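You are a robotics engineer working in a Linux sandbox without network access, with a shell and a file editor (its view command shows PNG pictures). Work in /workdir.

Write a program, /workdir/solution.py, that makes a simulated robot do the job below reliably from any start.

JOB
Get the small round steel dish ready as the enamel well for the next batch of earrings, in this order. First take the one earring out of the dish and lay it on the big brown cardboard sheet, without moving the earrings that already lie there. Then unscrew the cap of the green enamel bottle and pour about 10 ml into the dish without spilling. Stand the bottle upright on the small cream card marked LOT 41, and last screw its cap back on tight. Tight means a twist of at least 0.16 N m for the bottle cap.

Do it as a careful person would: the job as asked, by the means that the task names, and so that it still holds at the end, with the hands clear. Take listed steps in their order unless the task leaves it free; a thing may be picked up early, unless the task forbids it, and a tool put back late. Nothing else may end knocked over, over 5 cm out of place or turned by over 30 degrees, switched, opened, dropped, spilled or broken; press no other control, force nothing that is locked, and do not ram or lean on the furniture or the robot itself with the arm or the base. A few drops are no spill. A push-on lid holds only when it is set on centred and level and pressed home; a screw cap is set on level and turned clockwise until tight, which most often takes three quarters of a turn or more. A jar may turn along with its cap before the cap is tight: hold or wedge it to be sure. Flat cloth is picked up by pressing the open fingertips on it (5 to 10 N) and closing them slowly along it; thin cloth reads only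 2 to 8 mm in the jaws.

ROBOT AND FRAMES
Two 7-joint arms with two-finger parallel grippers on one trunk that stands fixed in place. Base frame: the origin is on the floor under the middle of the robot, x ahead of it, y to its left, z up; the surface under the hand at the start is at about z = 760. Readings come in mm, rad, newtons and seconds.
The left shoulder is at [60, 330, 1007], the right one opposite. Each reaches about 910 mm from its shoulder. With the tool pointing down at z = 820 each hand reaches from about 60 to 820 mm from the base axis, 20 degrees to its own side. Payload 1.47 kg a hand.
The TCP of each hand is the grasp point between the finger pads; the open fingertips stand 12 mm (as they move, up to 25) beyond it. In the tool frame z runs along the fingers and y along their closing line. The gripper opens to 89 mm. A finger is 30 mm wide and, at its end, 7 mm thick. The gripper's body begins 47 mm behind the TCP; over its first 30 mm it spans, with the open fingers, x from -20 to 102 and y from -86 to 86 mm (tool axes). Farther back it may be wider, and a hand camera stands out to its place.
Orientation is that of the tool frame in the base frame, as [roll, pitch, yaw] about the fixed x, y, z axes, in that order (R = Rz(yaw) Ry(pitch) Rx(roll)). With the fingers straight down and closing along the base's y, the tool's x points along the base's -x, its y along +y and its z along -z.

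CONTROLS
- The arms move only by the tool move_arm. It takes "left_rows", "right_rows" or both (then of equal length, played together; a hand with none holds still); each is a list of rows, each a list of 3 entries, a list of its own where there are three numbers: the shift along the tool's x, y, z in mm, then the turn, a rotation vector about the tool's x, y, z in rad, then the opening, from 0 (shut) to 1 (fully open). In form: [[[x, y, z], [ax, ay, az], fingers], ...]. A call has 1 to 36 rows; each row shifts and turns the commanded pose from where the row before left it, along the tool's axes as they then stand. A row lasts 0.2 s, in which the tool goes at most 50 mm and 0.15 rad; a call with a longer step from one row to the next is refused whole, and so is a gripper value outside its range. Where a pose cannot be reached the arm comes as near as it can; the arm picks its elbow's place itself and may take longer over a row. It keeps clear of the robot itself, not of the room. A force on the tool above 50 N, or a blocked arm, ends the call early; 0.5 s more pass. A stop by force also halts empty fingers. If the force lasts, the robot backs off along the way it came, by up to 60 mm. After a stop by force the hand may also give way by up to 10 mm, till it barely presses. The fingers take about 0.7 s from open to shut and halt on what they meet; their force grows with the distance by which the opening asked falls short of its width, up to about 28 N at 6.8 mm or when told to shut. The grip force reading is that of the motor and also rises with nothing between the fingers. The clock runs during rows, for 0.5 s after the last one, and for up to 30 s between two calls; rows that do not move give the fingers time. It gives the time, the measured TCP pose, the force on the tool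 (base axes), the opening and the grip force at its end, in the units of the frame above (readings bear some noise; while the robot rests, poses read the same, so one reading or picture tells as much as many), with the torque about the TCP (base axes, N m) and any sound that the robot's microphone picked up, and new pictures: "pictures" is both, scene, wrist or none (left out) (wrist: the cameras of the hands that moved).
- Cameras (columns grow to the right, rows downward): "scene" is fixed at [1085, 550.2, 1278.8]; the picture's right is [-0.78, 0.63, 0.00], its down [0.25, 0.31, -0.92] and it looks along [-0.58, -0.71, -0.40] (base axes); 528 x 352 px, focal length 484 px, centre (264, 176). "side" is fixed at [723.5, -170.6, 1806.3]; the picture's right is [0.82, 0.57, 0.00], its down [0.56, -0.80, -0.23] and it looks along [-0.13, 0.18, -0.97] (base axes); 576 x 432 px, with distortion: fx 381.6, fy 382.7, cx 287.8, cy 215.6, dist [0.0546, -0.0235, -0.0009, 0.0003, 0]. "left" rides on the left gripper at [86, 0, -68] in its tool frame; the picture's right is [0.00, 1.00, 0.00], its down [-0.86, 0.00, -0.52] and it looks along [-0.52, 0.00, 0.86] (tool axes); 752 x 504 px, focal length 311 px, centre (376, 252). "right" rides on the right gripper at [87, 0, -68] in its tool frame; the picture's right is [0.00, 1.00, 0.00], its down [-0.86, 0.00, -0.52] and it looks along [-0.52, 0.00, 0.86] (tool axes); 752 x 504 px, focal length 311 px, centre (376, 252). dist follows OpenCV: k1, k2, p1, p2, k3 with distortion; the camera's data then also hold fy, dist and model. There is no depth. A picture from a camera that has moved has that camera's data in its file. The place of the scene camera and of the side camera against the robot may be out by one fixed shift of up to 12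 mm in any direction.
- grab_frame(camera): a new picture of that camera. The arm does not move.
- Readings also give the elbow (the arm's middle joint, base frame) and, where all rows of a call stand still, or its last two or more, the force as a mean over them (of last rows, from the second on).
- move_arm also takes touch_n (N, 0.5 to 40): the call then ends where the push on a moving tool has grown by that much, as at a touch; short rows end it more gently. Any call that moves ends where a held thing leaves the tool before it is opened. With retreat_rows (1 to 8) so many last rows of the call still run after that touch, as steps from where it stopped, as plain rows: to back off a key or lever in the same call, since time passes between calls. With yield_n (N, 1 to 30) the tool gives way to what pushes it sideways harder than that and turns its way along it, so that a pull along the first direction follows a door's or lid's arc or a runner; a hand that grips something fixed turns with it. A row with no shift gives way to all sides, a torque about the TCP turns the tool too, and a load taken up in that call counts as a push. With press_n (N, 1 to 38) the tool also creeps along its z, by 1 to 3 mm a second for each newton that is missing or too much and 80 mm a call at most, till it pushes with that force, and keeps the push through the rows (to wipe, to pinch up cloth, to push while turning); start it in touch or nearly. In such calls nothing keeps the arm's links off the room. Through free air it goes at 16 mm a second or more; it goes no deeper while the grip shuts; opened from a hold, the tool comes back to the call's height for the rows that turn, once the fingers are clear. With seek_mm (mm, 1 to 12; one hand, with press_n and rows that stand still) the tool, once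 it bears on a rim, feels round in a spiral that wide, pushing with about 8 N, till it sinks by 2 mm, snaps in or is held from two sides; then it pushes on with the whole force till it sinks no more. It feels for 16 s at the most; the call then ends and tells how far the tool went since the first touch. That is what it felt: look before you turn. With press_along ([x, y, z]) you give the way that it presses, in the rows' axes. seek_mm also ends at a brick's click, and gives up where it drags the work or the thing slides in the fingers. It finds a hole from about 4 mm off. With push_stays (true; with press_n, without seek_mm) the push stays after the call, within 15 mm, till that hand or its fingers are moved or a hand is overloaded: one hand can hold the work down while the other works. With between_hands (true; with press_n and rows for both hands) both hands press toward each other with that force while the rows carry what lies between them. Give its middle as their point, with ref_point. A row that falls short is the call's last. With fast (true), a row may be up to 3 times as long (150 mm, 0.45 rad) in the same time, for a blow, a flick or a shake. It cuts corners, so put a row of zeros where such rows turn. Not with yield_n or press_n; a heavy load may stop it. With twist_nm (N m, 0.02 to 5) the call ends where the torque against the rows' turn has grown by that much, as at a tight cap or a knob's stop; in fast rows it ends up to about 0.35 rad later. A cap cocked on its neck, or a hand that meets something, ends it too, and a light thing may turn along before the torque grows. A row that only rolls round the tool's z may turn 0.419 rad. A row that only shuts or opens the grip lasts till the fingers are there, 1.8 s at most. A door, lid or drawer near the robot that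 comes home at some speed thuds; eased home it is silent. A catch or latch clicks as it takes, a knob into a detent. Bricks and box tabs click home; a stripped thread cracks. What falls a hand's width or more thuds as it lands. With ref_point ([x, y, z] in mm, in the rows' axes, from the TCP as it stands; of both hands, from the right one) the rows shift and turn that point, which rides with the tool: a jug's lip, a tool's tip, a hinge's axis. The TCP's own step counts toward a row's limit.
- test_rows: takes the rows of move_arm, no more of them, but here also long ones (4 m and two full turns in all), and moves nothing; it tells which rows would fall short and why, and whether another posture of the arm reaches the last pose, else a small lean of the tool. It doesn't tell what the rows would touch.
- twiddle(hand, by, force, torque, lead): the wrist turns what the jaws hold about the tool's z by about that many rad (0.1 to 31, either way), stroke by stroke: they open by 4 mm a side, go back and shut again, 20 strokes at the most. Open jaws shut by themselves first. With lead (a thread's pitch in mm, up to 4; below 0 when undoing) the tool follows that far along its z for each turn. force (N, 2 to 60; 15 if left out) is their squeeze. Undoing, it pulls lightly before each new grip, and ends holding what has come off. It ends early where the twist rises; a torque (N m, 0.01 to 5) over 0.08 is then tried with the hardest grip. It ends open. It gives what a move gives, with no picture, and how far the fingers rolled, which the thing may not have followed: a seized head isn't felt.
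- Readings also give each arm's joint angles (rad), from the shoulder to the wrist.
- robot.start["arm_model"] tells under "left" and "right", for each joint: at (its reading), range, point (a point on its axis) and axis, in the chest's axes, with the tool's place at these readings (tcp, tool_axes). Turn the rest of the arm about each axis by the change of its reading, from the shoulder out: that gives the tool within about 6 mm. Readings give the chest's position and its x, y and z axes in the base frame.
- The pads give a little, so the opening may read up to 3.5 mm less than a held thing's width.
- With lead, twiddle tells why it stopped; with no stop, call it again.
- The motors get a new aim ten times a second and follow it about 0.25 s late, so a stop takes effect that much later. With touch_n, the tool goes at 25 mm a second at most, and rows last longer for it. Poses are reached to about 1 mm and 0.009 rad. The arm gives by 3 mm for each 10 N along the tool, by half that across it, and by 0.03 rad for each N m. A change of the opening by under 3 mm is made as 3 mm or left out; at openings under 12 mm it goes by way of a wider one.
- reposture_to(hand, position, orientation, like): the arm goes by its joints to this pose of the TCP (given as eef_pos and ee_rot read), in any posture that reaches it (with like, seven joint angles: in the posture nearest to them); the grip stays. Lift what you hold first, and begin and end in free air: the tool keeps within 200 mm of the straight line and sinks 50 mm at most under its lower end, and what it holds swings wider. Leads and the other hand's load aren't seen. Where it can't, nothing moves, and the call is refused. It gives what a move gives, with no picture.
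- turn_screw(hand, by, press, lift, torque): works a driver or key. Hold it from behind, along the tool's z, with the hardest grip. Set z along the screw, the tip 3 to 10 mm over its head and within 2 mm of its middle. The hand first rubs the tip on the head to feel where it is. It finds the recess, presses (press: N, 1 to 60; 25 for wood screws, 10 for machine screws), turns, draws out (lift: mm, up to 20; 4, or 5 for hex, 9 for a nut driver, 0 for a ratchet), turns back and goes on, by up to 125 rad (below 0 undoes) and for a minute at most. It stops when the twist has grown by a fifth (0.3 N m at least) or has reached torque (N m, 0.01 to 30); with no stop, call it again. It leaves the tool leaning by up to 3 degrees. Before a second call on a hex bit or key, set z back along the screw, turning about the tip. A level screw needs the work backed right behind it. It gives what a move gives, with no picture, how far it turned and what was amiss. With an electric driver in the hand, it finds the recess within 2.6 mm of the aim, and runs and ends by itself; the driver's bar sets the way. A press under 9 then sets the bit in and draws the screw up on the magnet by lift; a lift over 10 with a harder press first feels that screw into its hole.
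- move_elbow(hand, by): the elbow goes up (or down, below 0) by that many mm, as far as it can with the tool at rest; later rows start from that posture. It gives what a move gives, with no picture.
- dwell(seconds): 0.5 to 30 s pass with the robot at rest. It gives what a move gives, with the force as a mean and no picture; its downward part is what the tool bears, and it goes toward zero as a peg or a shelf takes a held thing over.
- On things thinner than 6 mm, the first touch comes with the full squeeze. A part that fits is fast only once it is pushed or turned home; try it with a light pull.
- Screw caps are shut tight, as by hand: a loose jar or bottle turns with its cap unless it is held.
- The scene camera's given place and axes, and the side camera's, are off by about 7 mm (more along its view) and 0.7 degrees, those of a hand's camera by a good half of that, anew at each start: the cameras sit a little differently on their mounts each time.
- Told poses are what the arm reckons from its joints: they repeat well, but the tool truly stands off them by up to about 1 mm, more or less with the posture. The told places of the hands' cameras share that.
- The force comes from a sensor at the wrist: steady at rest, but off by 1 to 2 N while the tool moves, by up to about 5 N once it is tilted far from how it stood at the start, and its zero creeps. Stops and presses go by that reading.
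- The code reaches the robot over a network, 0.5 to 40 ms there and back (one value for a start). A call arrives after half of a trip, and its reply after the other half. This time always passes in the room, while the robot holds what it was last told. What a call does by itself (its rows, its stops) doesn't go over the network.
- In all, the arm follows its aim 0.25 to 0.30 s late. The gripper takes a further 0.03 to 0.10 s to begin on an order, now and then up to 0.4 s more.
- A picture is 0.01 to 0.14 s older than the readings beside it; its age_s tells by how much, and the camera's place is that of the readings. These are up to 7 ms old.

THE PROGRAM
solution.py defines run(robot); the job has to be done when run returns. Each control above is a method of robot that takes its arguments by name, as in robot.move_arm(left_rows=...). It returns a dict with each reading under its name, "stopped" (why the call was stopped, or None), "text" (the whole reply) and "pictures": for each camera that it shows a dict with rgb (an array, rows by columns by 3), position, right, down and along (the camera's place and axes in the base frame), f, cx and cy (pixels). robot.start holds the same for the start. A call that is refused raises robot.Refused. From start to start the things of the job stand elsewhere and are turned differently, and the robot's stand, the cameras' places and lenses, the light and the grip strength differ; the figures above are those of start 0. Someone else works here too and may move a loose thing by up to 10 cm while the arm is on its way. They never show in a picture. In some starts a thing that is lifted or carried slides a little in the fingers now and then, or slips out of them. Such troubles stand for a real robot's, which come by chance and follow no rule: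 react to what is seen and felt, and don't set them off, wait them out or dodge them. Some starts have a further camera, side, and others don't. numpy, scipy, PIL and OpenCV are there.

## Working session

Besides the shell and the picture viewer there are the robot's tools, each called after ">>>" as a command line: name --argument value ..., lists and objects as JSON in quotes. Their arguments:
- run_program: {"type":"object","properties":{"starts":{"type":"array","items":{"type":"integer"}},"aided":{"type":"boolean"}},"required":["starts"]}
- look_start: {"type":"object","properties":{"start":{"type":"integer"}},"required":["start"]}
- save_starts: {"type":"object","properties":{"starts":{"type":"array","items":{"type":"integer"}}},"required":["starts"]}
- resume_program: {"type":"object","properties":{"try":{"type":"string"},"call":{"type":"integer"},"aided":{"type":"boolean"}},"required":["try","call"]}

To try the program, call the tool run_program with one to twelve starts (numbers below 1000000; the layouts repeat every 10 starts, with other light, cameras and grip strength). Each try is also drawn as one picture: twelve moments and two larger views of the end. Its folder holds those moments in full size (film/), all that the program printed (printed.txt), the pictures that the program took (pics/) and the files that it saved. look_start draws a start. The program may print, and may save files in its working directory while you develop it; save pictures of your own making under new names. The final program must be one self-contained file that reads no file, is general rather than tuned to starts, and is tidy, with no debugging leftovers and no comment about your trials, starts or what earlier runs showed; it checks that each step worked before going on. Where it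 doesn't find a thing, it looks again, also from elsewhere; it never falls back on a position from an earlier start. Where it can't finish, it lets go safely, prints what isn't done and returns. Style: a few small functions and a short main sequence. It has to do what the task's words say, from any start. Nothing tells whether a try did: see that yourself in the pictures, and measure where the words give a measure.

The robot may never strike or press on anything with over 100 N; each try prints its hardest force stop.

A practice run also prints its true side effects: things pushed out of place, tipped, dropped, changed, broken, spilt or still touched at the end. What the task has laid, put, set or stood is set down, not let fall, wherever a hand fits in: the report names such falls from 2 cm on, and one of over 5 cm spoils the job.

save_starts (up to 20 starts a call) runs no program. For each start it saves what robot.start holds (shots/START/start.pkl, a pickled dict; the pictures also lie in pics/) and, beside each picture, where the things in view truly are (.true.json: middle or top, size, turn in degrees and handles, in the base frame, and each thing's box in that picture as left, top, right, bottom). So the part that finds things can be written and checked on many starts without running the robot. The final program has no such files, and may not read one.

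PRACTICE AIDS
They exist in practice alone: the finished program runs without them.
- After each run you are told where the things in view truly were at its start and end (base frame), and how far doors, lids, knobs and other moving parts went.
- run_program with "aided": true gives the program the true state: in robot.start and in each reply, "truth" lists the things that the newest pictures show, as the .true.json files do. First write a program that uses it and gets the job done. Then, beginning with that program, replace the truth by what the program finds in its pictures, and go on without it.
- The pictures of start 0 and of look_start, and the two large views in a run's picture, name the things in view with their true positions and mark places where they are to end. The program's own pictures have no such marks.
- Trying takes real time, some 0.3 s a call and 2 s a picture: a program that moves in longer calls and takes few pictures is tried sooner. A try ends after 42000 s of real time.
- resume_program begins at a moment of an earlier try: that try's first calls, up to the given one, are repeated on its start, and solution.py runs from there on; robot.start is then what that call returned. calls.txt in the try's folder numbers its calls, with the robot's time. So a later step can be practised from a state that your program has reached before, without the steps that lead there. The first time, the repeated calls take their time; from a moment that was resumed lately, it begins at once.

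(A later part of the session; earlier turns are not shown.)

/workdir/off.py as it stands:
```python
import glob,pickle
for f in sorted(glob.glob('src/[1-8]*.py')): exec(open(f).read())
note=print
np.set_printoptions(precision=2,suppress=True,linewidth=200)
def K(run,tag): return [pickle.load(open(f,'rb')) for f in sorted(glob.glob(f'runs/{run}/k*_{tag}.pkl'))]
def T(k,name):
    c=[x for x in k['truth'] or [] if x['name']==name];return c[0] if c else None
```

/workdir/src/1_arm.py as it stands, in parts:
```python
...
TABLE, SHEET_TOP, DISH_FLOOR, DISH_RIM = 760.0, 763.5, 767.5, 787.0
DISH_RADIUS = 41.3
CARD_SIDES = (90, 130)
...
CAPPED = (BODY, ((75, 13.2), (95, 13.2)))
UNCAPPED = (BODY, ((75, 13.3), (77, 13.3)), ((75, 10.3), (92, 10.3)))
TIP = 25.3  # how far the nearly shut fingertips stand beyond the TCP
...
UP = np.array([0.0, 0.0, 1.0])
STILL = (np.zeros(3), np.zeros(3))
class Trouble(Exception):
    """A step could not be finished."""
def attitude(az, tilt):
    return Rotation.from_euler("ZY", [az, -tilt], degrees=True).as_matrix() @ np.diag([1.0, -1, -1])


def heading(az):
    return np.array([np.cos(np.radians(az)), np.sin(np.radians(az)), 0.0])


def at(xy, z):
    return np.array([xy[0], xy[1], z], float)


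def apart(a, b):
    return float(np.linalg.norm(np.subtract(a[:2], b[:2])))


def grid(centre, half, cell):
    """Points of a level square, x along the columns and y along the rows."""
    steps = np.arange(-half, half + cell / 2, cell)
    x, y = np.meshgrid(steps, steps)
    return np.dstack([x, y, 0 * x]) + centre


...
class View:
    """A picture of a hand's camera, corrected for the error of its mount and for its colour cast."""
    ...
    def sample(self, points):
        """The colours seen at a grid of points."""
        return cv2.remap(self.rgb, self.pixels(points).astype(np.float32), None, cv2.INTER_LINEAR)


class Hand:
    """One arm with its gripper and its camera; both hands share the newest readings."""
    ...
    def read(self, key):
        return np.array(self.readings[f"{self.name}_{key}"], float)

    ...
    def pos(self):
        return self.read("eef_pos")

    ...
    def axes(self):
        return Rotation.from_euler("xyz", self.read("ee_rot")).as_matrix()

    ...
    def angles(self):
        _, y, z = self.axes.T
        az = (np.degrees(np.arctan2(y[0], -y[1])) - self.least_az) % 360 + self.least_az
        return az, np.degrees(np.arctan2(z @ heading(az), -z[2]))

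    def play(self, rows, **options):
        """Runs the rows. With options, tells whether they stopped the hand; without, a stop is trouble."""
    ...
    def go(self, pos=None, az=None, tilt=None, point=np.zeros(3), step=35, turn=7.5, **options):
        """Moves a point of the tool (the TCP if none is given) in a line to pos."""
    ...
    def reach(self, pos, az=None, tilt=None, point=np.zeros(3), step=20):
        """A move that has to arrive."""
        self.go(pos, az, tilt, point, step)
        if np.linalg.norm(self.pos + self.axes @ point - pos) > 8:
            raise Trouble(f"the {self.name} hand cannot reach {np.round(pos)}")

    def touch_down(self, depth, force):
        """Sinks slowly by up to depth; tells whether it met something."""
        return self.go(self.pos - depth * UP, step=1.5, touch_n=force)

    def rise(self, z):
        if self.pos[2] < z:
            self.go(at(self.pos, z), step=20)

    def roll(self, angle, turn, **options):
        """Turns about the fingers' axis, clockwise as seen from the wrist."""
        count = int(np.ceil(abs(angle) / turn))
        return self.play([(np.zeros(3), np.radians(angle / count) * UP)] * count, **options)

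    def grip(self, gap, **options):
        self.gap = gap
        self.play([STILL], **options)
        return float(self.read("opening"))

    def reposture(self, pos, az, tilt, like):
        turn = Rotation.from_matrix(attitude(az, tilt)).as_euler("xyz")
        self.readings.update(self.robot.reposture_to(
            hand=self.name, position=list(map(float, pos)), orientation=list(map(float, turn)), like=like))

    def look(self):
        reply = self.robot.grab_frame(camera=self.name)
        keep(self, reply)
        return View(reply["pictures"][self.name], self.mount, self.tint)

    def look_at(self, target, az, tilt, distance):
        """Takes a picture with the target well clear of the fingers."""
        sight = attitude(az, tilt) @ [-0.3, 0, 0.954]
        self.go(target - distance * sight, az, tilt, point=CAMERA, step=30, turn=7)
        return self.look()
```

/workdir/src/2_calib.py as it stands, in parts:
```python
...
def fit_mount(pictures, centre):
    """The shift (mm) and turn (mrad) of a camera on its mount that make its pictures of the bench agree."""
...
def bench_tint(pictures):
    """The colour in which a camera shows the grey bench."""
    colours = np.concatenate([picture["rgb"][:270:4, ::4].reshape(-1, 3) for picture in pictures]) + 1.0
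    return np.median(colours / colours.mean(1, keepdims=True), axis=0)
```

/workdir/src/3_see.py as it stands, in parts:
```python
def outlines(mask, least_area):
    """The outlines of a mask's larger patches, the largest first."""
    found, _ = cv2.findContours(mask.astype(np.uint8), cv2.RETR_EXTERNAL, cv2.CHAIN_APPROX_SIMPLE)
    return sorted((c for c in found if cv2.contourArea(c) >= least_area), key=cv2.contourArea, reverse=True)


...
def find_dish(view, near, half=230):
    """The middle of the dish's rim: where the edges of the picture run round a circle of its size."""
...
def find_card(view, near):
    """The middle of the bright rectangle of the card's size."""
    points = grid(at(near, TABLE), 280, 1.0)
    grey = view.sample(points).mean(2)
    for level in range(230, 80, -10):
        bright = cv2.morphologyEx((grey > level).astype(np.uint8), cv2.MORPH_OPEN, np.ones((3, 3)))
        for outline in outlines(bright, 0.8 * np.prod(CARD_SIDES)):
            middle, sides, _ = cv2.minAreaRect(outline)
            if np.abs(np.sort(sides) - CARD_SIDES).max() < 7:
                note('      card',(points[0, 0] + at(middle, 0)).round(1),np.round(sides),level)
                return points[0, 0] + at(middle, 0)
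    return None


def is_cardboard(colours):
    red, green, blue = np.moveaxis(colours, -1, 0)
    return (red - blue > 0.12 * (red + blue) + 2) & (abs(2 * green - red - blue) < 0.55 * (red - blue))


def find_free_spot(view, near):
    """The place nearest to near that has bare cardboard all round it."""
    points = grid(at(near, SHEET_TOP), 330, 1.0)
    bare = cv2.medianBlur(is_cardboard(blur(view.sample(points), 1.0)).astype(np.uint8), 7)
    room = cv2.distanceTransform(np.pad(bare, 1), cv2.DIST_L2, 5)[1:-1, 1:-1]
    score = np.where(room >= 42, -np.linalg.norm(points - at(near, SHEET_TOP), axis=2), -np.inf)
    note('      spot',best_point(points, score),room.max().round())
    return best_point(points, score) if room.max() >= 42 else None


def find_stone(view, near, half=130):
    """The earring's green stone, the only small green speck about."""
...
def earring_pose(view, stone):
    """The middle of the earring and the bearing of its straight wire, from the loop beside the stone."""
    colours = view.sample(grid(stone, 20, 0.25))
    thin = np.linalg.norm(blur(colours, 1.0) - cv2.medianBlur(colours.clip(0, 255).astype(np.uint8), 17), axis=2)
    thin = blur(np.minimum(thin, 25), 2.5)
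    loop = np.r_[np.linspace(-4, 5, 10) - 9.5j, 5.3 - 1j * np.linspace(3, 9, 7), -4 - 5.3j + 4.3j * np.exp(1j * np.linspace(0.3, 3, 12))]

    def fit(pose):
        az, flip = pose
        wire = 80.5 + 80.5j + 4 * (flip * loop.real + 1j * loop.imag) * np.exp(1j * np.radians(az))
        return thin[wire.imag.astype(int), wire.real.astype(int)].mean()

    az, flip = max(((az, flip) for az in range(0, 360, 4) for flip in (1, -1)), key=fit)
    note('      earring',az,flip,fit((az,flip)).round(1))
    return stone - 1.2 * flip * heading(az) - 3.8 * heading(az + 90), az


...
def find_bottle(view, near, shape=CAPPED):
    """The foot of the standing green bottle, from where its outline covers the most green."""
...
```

```bash
cd /workdir; python - <<'E'
s=open('src/3_see.py').read()
s=s.replace("for outline in outlines(bright, 0.8 * np.prod(CARD_SIDES)):","for outline in outlines(bright, 0.6 * np.prod(CARD_SIDES)):")
s=s.replace('''    """The place nearest to near that has bare cardboard all round it."""''','''    """A place, not far from near, that has plenty of bare cardboard all round it."""''')
s=s.replace("score = np.where(room >= 42, -np.linalg.norm(points - at(near, SHEET_TOP), axis=2), -np.inf)","score = np.where(room >= 42, room.clip(0, 60) - 0.2 * np.linalg.norm(points - at(near, SHEET_TOP), axis=2), -np.inf)")
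s=s.replace("np.linspace(-4, 5, 10) - 9.5j, 5.3 - 1j * np.linspace(3, 9, 7), -4 - 5.3j + 4.3j *","np.linspace(-4, 5, 10) - 10j, 5.3 - 1j * np.linspace(3, 9, 7), -4 - 5.6j + 4.4j *")
s=s.replace("- 3.8 * heading(az + 90)","- 5.3 * heading(az + 90)")
s+='''

def enamel_in(view, dish):
    """The millilitres in the dish, from how far the puddle has spread."""
    red, green, blue = np.moveaxis(view.sample(grid(at(dish, DISH_FLOOR + 3), 38, 0.5)), -1, 0)
    vivid = np.where((green > 1.4 * red) & (red > blue - 0.1 * green), green - blue, 0)
    puddle = cv2.morphologyEx((vivid > max(0.62 * np.percentile(vivid, 99), 40)).astype(np.uint8), cv2.MORPH_OPEN, np.ones((5, 5)))
    area = max((cv2.contourArea(cv2.convexHull(outline)) for outline in outlines(puddle, 20)), default=0) / 4
    depth = 3.5 + 0.25 * max(np.sqrt(area / np.pi) - 23, 0)
    note('      puddle r',np.sqrt(area/np.pi).round(1),'ml',round(area*depth/1000,1))
    return area * depth / 1000
'''
open('src/3_see.py','w').write(s)
E
cat > src/4_job.py <<'E'


REST_POSTURE = {"left": [0.57, -0.51, -0.38, 2.25, -0.18, 1.38, -2.87], "right": [1.13, -0.51, -0.44, 2.03, -0.21, 1.58, -2.4]}
LEVEL_POSTURE = [0.5, 0.6, -0.4, 2.4, 1.8, 1.7, -2.9]
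LEVEL = 84  # the right hand's tilt while the bottle in it is upright
GRIP_HEIGHT, GRIP_SHORT = 51, 9  # where its TCP then is: above the bottle's foot, short of its axis
FOOT = attitude(0, LEVEL).T @ [GRIP_SHORT, 0, -GRIP_HEIGHT]
LIP = attitude(0, LEVEL).T @ [GRIP_SHORT + 10, 0, 92 - GRIP_HEIGHT]
PADS = np.array([0.0, 0.0, 12.0])
STROKE = 76
WANTED_ML = 10.0
TIGHT_NM = 0.2


def persist(tries, step, *args):
    """Runs a step, and again from its beginning as long as it meets trouble."""
    for left in reversed(range(tries)):
        try:
            return step(*args)
        except Trouble as trouble:
            note('!! TROUBLE',step.__name__,trouble)
            if not left:
                raise


def locate(hand, find, name, guess, az, tilt, distance):
    """Looks for a thing where it is expected, then from farther off and from other sides."""
    for x, y, turn, farther in ((0, 0, 0, 0), (0, 0, 0, 130), (-90, 90, -25, 170), (90, 90, 15, 170), (90, -90, -25, 170), (-90, -90, 15, 170)):
        found = find(hand.look_at(guess + [x, y, 0], az + turn, tilt, distance + farther), guess)
        if found is not None:
            return found
    raise Trouble(f"the {name} is not to be seen")


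def park(hand, az):
    hand.rise(950)
    hand.go([380, 290 * hand.side, 1000], az, 0)


def survey(hand, stations, middle):
    """Looks over the bench and learns from it how the camera is mounted and tinted."""
    pictures = [hand.look_at(at(xy, TABLE), az, tilt, distance).picture for xy, az, tilt, distance in stations]
    hand.mount, hand.tint = fit_mount(pictures, middle), bench_tint(pictures)
    return [View(picture, hand.mount, hand.tint) for picture in pictures]


def first_sight(views, find, middle):
    return next((found for view in views if (found := find(view, middle)) is not None), middle)


def look_around(left, right, where):
    for hand in (left, right):
        hand.gap = 24
        park(hand, None)
        hand.reposture(hand.pos, 180, 0, REST_POSTURE[hand.name])
    middle = np.array([560.0, 100, TABLE])
    views = survey(left, (((470, 120), 190, 0, 310), ((560, 60), 270, 35, 310), ((670, 130), 345, 25, 420)), middle)
    park(left, 340)
    where["bottle"] = first_sight(views[::-1], find_bottle, middle + [120, 50, 0])
    middle = np.array([560.0, -100, TABLE])
    views += survey(right, (((460, -110), 170, 0, 300), ((620, -130), 30, 15, 400), ((560, -60), 90, 35, 270)), middle)
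    for name, find in (("dish", find_dish), ("card", find_card), ("spot", find_free_spot)):
        where[name] = first_sight(views[::-1], find, middle)
    note('WHERE',where)


def pinch_earring(hand, stone, floor, view):
    """Closes the fingertips across the earring's loop while they press on what it lies on."""
    middle, az = earring_pose(view, stone)
    hand.rise(835)
    hand.reach(at(middle, 832), (az - 10) % 180 + 10 if az % 180 > 10 else 180, 0)
    again = find_stone(hand.look(), stone, 25)
    if again is None or apart(again, stone) > 5:
        raise Trouble("the earring has moved")
    met = hand.go(at(middle, floor + TIP + 6), step=5, touch_n=2.5)
    if met or not hand.touch_down(14, 1.5) or hand.pos[2] > floor + TIP + 5:
        raise Trouble("the fingers did not come down beside the earring")
    hand.play([STILL] * 3, press_n=4)
    hand.grip(0, press_n=4)
    hand.rise(840)
    if hand.read("opening") < 0.4:
        raise Trouble("the fingers missed the earring")


def lay_earring(hand, where):
    for _ in range(3):
        where["spot"] = spot = locate(hand, find_free_spot, "cardboard sheet", where["spot"], 90, 15, 190)
        hand.reach(at(spot, 835), 90, 0)
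        if is_cardboard(hand.look().sample(grid(spot, 10, 1.0))).mean() > 0.85:
            break
    else:
        raise Trouble("the cardboard sheet keeps moving")
    where["earring"] = spot
    hand.go(at(spot, SHEET_TOP + TIP + 16), step=5, touch_n=2.5)
    if not hand.touch_down(24, 1):
        raise Trouble("the earring did not reach the sheet")
    hand.go(hand.pos + 2 * UP)
    hand.grip(24)


def look_at_earring(hand, where):
    """The earring's stone, the height of what it lies on, and a close view from above."""
    hand.rise(835)
    stone = locate(hand, find_stone, "earring", where["earring"], 90, 15, 145)
    for _ in range(2):
        view = hand.look_at(stone, 90, 15, 145)
        dish = find_dish(view, stone, 70)
        floor = DISH_FLOOR if dish is not None and apart(dish, stone) < DISH_RADIUS else TABLE
        where["earring"] = stone
        stone = find_stone(view, at(stone, floor + 2.5))
        if stone is None:
            raise Trouble("the earring has moved")
        if apart(stone, where["earring"]) < 20:
            break
    return stone, floor, view


def carry_earring(hand, where):
    """One go at it: done once the earring is seen lying on the cardboard."""
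    for _ in range(2):
        if hand.gap == 0 and hand.read("opening") >= 0.4:
            lay_earring(hand, where)
        hand.gap = 24
        stone, floor, view = look_at_earring(hand, where)
        if floor == TABLE and is_cardboard(view.sample(grid(stone, 14, 1.0))).mean() > 0.7:
            return
        pinch_earring(hand, stone, floor, view)
    raise Trouble("the earring is not on the sheet")


def move_earring(left, right, where):
    where["dish"] = locate(right, find_dish, "dish", where["dish"], 90, 15, 220)
    where["earring"] = at(where["dish"], DISH_FLOOR + 2.5)
    persist(5, carry_earring, right, where)
    right.rise(880)
    park(right, 90)


def lean_toward(place):
    """An attitude in which the left hand reaches the place: the farther, the more it leans."""
    x, y = np.subtract(place[:2], [60, 330])
    return 360 + np.degrees(np.arctan2(y, x)), np.interp(np.hypot(x, y), [660, 780, 840, 880], [10, 30, 42, 55])


def lift_by_cap(hand, where):
    hand.gap = 42
    hand.rise(930)
    az, tilt = lean_toward(where["bottle"])
    where["bottle"] = foot = locate(hand, find_bottle, "green bottle", at(where["bottle"], TABLE + 60), az, max(tilt, 35), 260)
    az, tilt = lean_toward(foot)
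    for back, leeway in ((55, 12), (22, 6)):
        hand.reach(at(foot, TABLE + 90 + back / 5) - back * attitude(az, tilt)[:, 2], az, tilt, PADS)
        seen = find_bottle(hand.look(), foot)
        if seen is None or apart(seen, foot) > leeway:
            hand.go(hand.pos - 40 * hand.axes[:, 2])
            raise Trouble("the green bottle has moved")
        where["bottle"] = foot = seen
    if hand.go(at(foot, TABLE + 90), az, tilt, PADS, step=5, touch_n=4) or not 21 < hand.grip(0) < 33:
        hand.grip(42)
        raise Trouble("the fingers missed the green bottle")
    hand.go(at(foot, TABLE + 215), point=PADS, step=20)


def free_place(where):
    """A bare place on the bench, where both hands reach well."""
    places = [np.array([x, y, TABLE]) for y in (-150, -90, -210, -30) for x in (390, 360)]
    return max(places, key=lambda place: min(apart(place, where["card"]) - 105, apart(place, where["dish"]) - 150, 0))


def fetch_bottle(hand, where):
    """Stands the closed bottle where both hands can work on it."""
    lift_by_cap(hand, where)
    place = free_place(where)
    hand.reach(at(place, TABLE + 215), point=PADS, step=25)
    hand.reach(at(place, TABLE + 108), point=PADS)
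    if hand.read("opening") < 20 or not hand.touch_down(28, 2):
        raise Trouble("the green bottle slipped")
    where["bottle"] = place
    hand.grip(42)
    hand.rise(930)
    hand.go(at(place + [0, 130, 0], 990), 420, 0)


def free_side(place, dish):
    """The bearing on which the level right hand comes to a place clear of the dish."""
    def room(az):
        return min(apart(place - behind * heading(az), dish) for behind in range(0, 260, 20))
    return max((75, 55, 90, 35), key=lambda az: min(room(az), 100))


def hold_bottle(hand, where, shape):
    """Takes the standing bottle round its body."""
    hand.gap = 70
    hand.go(hand.pos - 45 * hand.axes[:, 2] + 10 * UP)
    az = free_side(where["bottle"], where["dish"])
    foot = locate(hand, lambda view, near: find_bottle(view, near, shape), "green bottle", at(where["bottle"], TABLE + 55), az, 65, 230)
    az = free_side(foot, where["dish"])
    for short, leeway in ((75, 12), (30, 6)):
        where["bottle"] = foot
        hand.reach(foot - short * heading(az), az, LEVEL, FOOT)
        foot = find_bottle(hand.look(), foot, shape)
        if foot is None or apart(foot, where["bottle"]) > leeway:
            raise Trouble("the green bottle has moved")
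    where["bottle"] = foot
    hand.reach(foot, az, LEVEL, FOOT, step=10)
    if not 27 < hand.grip(0) < 36:
        hand.grip(70)
        raise Trouble("the fingers missed the green bottle")


def come_over_neck(left, right, shape, side):
    """Brings the left hand over the bottle that the right one holds, turned to one side of its stroke."""
    foot = right.pos + right.axes @ FOOT
    left.rise(925)
    left.reach(at(foot, 930), right.angles[0] + 360 + side * STROKE / 2, 0, step=30)
    seen = find_bottle(left.look(), foot, shape)
    note('   neck',foot,seen)
    return foot if seen is None or apart(seen, foot) > 6 else at(seen, foot[2])


def unscrew(left, right):
    left.gap = 36
    foot = come_over_neck(left, right, CAPPED, -1)
    az = left.angles[0]
    left.reach(foot + 125 * UP)
    if left.go(foot + 106 * UP, step=5, touch_n=5):
        raise Trouble("the fingers came down on the cap")
    for stroke in range(12):
        height = 106 + 0.8 * min(stroke, 4)
        if not 21 < left.grip(0) < 31:
            raise Trouble("the fingers missed the cap")
        left.go(foot + (height + 1) * UP, az + STROKE, 0)
        if stroke >= 3 and not left.go(left.pos + 9 * UP, step=1, touch_n=4):
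            left.rise(925)
            return
        left.grip(36)
        left.go(foot + (height + 0.8) * UP, az, 0)
    raise Trouble("the cap does not come off")


def open_bottle(left, right, where):
    persist(4, fetch_bottle, left, where)
    right.reposture([400, -330, 920], 80, LEVEL, LEVEL_POSTURE)
    persist(4, hold_bottle, right, where, CAPPED)
    persist(2, unscrew, left, right)
    left.go([360, 200, 925], 430, 0)


def tip(hand, dish, angle, turn=7):
    """Tips the bottle by angle from upright, with its lip low over the dish and its body clear of the rim."""
    slant = np.radians(np.clip(angle, 40, 100))
    height = max(DISH_RIM + 8 + 46 / np.tan(slant) + 6 / np.sin(slant), DISH_RIM + 16)
    hand.go(at(dish + [0, 5, 0], height), 90, LEVEL - angle, LIP, step=20, turn=turn)


def gauge(hand, dish):
    view = hand.look()
    seen = find_dish(view, dish, 70)
    if seen is None or apart(seen, dish) > 8:
        tip(hand, dish, 45)
        raise Trouble("the dish has moved")
    return enamel_in(view, seen)


def pour_portion(hand, where):
    """Tips the bottle little by little while it watches the puddle, and tips it back in time."""
    hand.rise(865)
    where["dish"] = dish = locate(hand, find_dish, "dish", where["dish"], 90, 45, 220)
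    tip(hand, dish, 45)
    angle = 64
    tip(hand, dish, angle)
    poured = gauge(hand, dish)
    growth = 0
    while poured + 1.5 * growth < WANTED_ML - 0.5 and angle < 130:
        if growth < 0.2:
            angle += 2 if poured < 0.5 else 1
            tip(hand, dish, angle)
        else:
            time.sleep(0.25)
        before, poured = poured, gauge(hand, dish)
        growth = poured - before
        note('   ANGLE',angle,'ml',round(poured,1))
    tip(hand, dish, angle - 25, turn=8.4)
    hand.play([STILL] * 5)
    poured = gauge(hand, dish)
    note('POURED',poured)
    tip(hand, dish, 45)
    if poured < WANTED_ML - 1.5:
        raise Trouble(f"only {poured:.0f} ml are in the dish")


def pour(left, right, where):
    persist(4, pour_portion, right, where)


def stand_on_card(left, right, where):
    """Stands the bottle on the card, lets it go, sees that it stands there and takes hold of it again."""
    for _ in range(3):
        right.rise(880)
        card = locate(right, find_card, "card", where["card"], 80, 50, 250)
        az = free_side(card, where["dish"])
        right.reach(card + 50 * UP, az, LEVEL, FOOT)
        right.reach(card + 16 * UP, point=FOOT)
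        if not right.touch_down(26, 2):
            raise Trouble("the bottle did not come to stand")
        right.grip(70)
        right.go(right.pos - 70 * heading(az) + 20 * UP)
        where["bottle"] = card
        where["card"] = locate(right, find_card, "card", card, az, 55, 250)
        persist(4, hold_bottle, right, where, UNCAPPED)
        if apart(where["bottle"], where["card"]) < 22:
            return
    raise Trouble("the bottle does not stand on the card")


def seat_cap(left, right):
    foot = come_over_neck(left, right, UNCAPPED, 1)
    left.reach(foot + 128 * UP)
    left.touch_down(26, 2)
    note('   touch',left.pos[2]-foot[2])
    left.play([STILL] * 3, press_n=4, seek_mm=5)
    note('   seated',left.pos[2]-foot[2])
    if left.pos[2] > foot[2] + 114:
        raise Trouble("the cap does not sink onto the neck")


def tighten(left):
    az, turned = left.angles[0], 0
    for _ in range(12):
        idle = left.read("moment")[2]
        left.roll(STROKE, 10, press_n=3, twist_nm=TIGHT_NM + 0.05)
        turned += az - left.angles[0]
        twist = idle - left.read("moment")[2]
        note('   turned',turned,'twist',twist)
        left.grip(36)
        if twist >= TIGHT_NM:
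            return turned
        left.roll(left.angles[0] - az, 20)
        left.grip(0)
    raise Trouble("the cap does not get tight")


def close_bottle(left, right, where):
    persist(3, seat_cap, left, right)
    tighten(left)
    left.rise(930)
    park(left, 420)
    right.grip(70)
    right.go(right.pos - 70 * heading(right.angles[0]) + 20 * UP)
    foot = locate(right, find_bottle, "green bottle", where["bottle"] + 40 * UP, right.angles[0], 55, 280)
    if apart(foot, where["card"]) > 28:
        raise Trouble("the bottle has left the card")


STEPS = (
    ("find the things", look_around),
    ("lay the earring on the sheet", move_earring),
    ("open the green bottle", open_bottle),
    ("pour 10 ml into the dish", pour),
    ("stand the bottle on the card", stand_on_card),
    ("screw the cap on tight", close_bottle),
)


def run(robot):
    readings, where = dict(robot.start), {}
    left, right = Hand(robot, "left", readings), Hand(robot, "right", readings)
    for i, (_, step) in enumerate(STEPS):
        try:
            note('=====',step.__name__)
            step(left, right, where)
            pickle.dump((where,left.mount,left.tint,right.mount,right.tint,left.gap,right.gap),open(f'state{i}.pkl','wb'))
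        except (Trouble, robot.Refused) as trouble:
            print(f"Not done: {', '.join(name for name, _ in STEPS[i:])} ({trouble}).")
            return
    print("Done.")
E
cat > build.sh <<'E'
#!/bin/sh
# dev build: build.sh [extra.py]
cat src/1_arm.py src/0_dev.py src/2_calib.py src/3_see.py src/4_job.py $1 > solution.py; python -m py_compile solution.py
E
chmod +x build.sh; echo "STEPS=STEPS[:3]" > x3.py; ./build.sh x3.py
cat > t8.py <<'E'
exec(open('off.py').read())
ml,mr=pickle.load(open('m0.pkl','rb'))
for f in sorted(glob.glob('runs/010_start0/k*.pkl'))[3:]:
    k=pickle.load(open(f,'rb'));v=View(k['pic'],mr if k['hand']=='right' else ml,np.array([1.06,1.01,.93]));o=[]
    note=lambda *a:o.extend(a)
    d=find_dish(v,[591,-59],70)
    if d is not None: enamel_in(v,d)
    print(f[-16:],*o)
E
python t8.py
```

```text
0/k004_v0pre.pkl       dish [592. -59. 787.] 0.57       puddle r 0.0 ml 0.0
k005_v0flow0.pkl       dish [592. -58. 787.] 0.62       puddle r 7.1 ml 0.6
k006_v0flow1.pkl       dish [592. -58. 787.] 0.63       puddle r 17.0 ml 3.2
k007_v0flow2.pkl       dish [592. -58. 787.] 0.62       puddle r 19.7 ml 4.3
k008_v0flow3.pkl       dish [592. -58. 787.] 0.63       puddle r 20.4 ml 4.6
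k009_v0flow4.pkl       dish [592. -58. 787.] 0.62       puddle r 20.4 ml 4.6
k010_v1rest0.pkl       dish [591. -59. 787.] 0.55       puddle r 20.3 ml 4.5
k011_v1rest1.pkl       dish [591. -59. 787.] 0.55       puddle r 20.3 ml 4.5
k012_v1rest2.pkl       dish [592. -59. 787.] 0.55       puddle r 20.3 ml 4.5
t0/k013_v1L1.pkl       dish [592. -60. 787.] 0.69       puddle r 21.9 ml 5.3
t0/k014_v1L2.pkl       dish [591. -60. 787.] 0.78       puddle r 22.7 ml 5.7
0/k015_v1pre.pkl       dish [592. -59. 787.] 0.57       puddle r 21.3 ml 5.0
k016_v1flow0.pkl       dish [592. -58. 787.] 0.65       puddle r 21.8 ml 5.2
k017_v1flow1.pkl       dish [592. -58. 787.] 0.64       puddle r 23.0 ml 5.8
k018_v1flow2.pkl       dish [592. -58. 787.] 0.63       puddle r 24.2 ml 7.0
k019_v1flow3.pkl       dish [592. -58. 787.] 0.63       puddle r 25.0 ml 7.8
k020_v2rest0.pkl       dish [591. -59. 787.] 0.55       puddle r 25.8 ml 8.8
k021_v2rest1.pkl       dish [591. -59. 787.] 0.55       puddle r 25.8 ml 8.8
k022_v2rest2.pkl       dish [591. -59. 787.] 0.55       puddle r 25.8 ml 8.8
t0/k023_v2L1.pkl       dish [592. -60. 787.] 0.69       puddle r 27.1 ml 10.4
t0/k024_v2L2.pkl       dish [591. -59. 787.] 0.8       puddle r 27.5 ml 10.9
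0/k025_v2pre.pkl       dish [592. -59. 787.] 0.58       puddle r 26.2 ml 9.3
k026_v2flow0.pkl       dish [592. -58. 787.] 0.69       puddle r 26.7 ml 9.9
k027_v2flow1.pkl       dish [592. -58. 787.] 0.68       puddle r 26.7 ml 9.9
k028_v2flow2.pkl       dish [592. -58. 787.] 0.69       puddle r 26.7 ml 9.9
k029_v2flow3.pkl       dish [592. -58. 787.] 0.68       puddle r 26.6 ml 9.8
k030_v3rest0.pkl       dish [592. -59. 787.] 0.55       puddle r 26.1 ml 9.1
k031_v3rest1.pkl       dish [592. -59. 787.] 0.55       puddle r 26.1 ml 9.1
k032_v3rest2.pkl       dish [592. -59. 787.] 0.55       puddle r 26.1 ml 9.1
t0/k033_v3L1.pkl       dish [592. -60. 787.] 0.74       puddle r 27.3 ml 10.7
t0/k034_v3L2.pkl       dish [593. -61. 787.] 0.8       puddle r 27.7 ml 11.3
0/k035_v3pre.pkl       dish [592. -59. 787.] 0.59       puddle r 26.3 ml 9.4
k036_v3flow0.pkl       dish [592. -58. 787.] 0.72       puddle r 26.0 ml 9.1
k037_v3flow1.pkl       dish [592. -58. 787.] 0.69       puddle r 27.4 ml 10.8
k038_v3flow2.pkl       dish [592. -59. 787.] 0.7       puddle r 28.4 ml 12.2
k039_v3flow3.pkl       dish [592. -59. 787.] 0.69       puddle r 28.9 ml 13.1
k040_v3flow4.pkl       dish [592. -58. 787.] 0.69       puddle r 29.3 ml 13.6
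k041_v3flow5.pkl       dish [592. -58. 787.] 0.68       puddle r 29.3 ml 13.8
k042_v4rest0.pkl       dish [592. -59. 787.] 0.59       puddle r 29.9 ml 14.6
k043_v4rest1.pkl       dish [592. -59. 787.] 0.58       puddle r 29.9 ml 14.7
k044_v4rest2.pkl       dish [592. -59. 787.] 0.59       puddle r 29.8 ml 14.5
t0/k045_v4L1.pkl       dish [593. -60. 787.] 0.73       puddle r 30.2 ml 15.2
t0/k046_v4L2.pkl       dish [593. -61. 787.] 0.79       puddle r 32.0 ml 18.4
```

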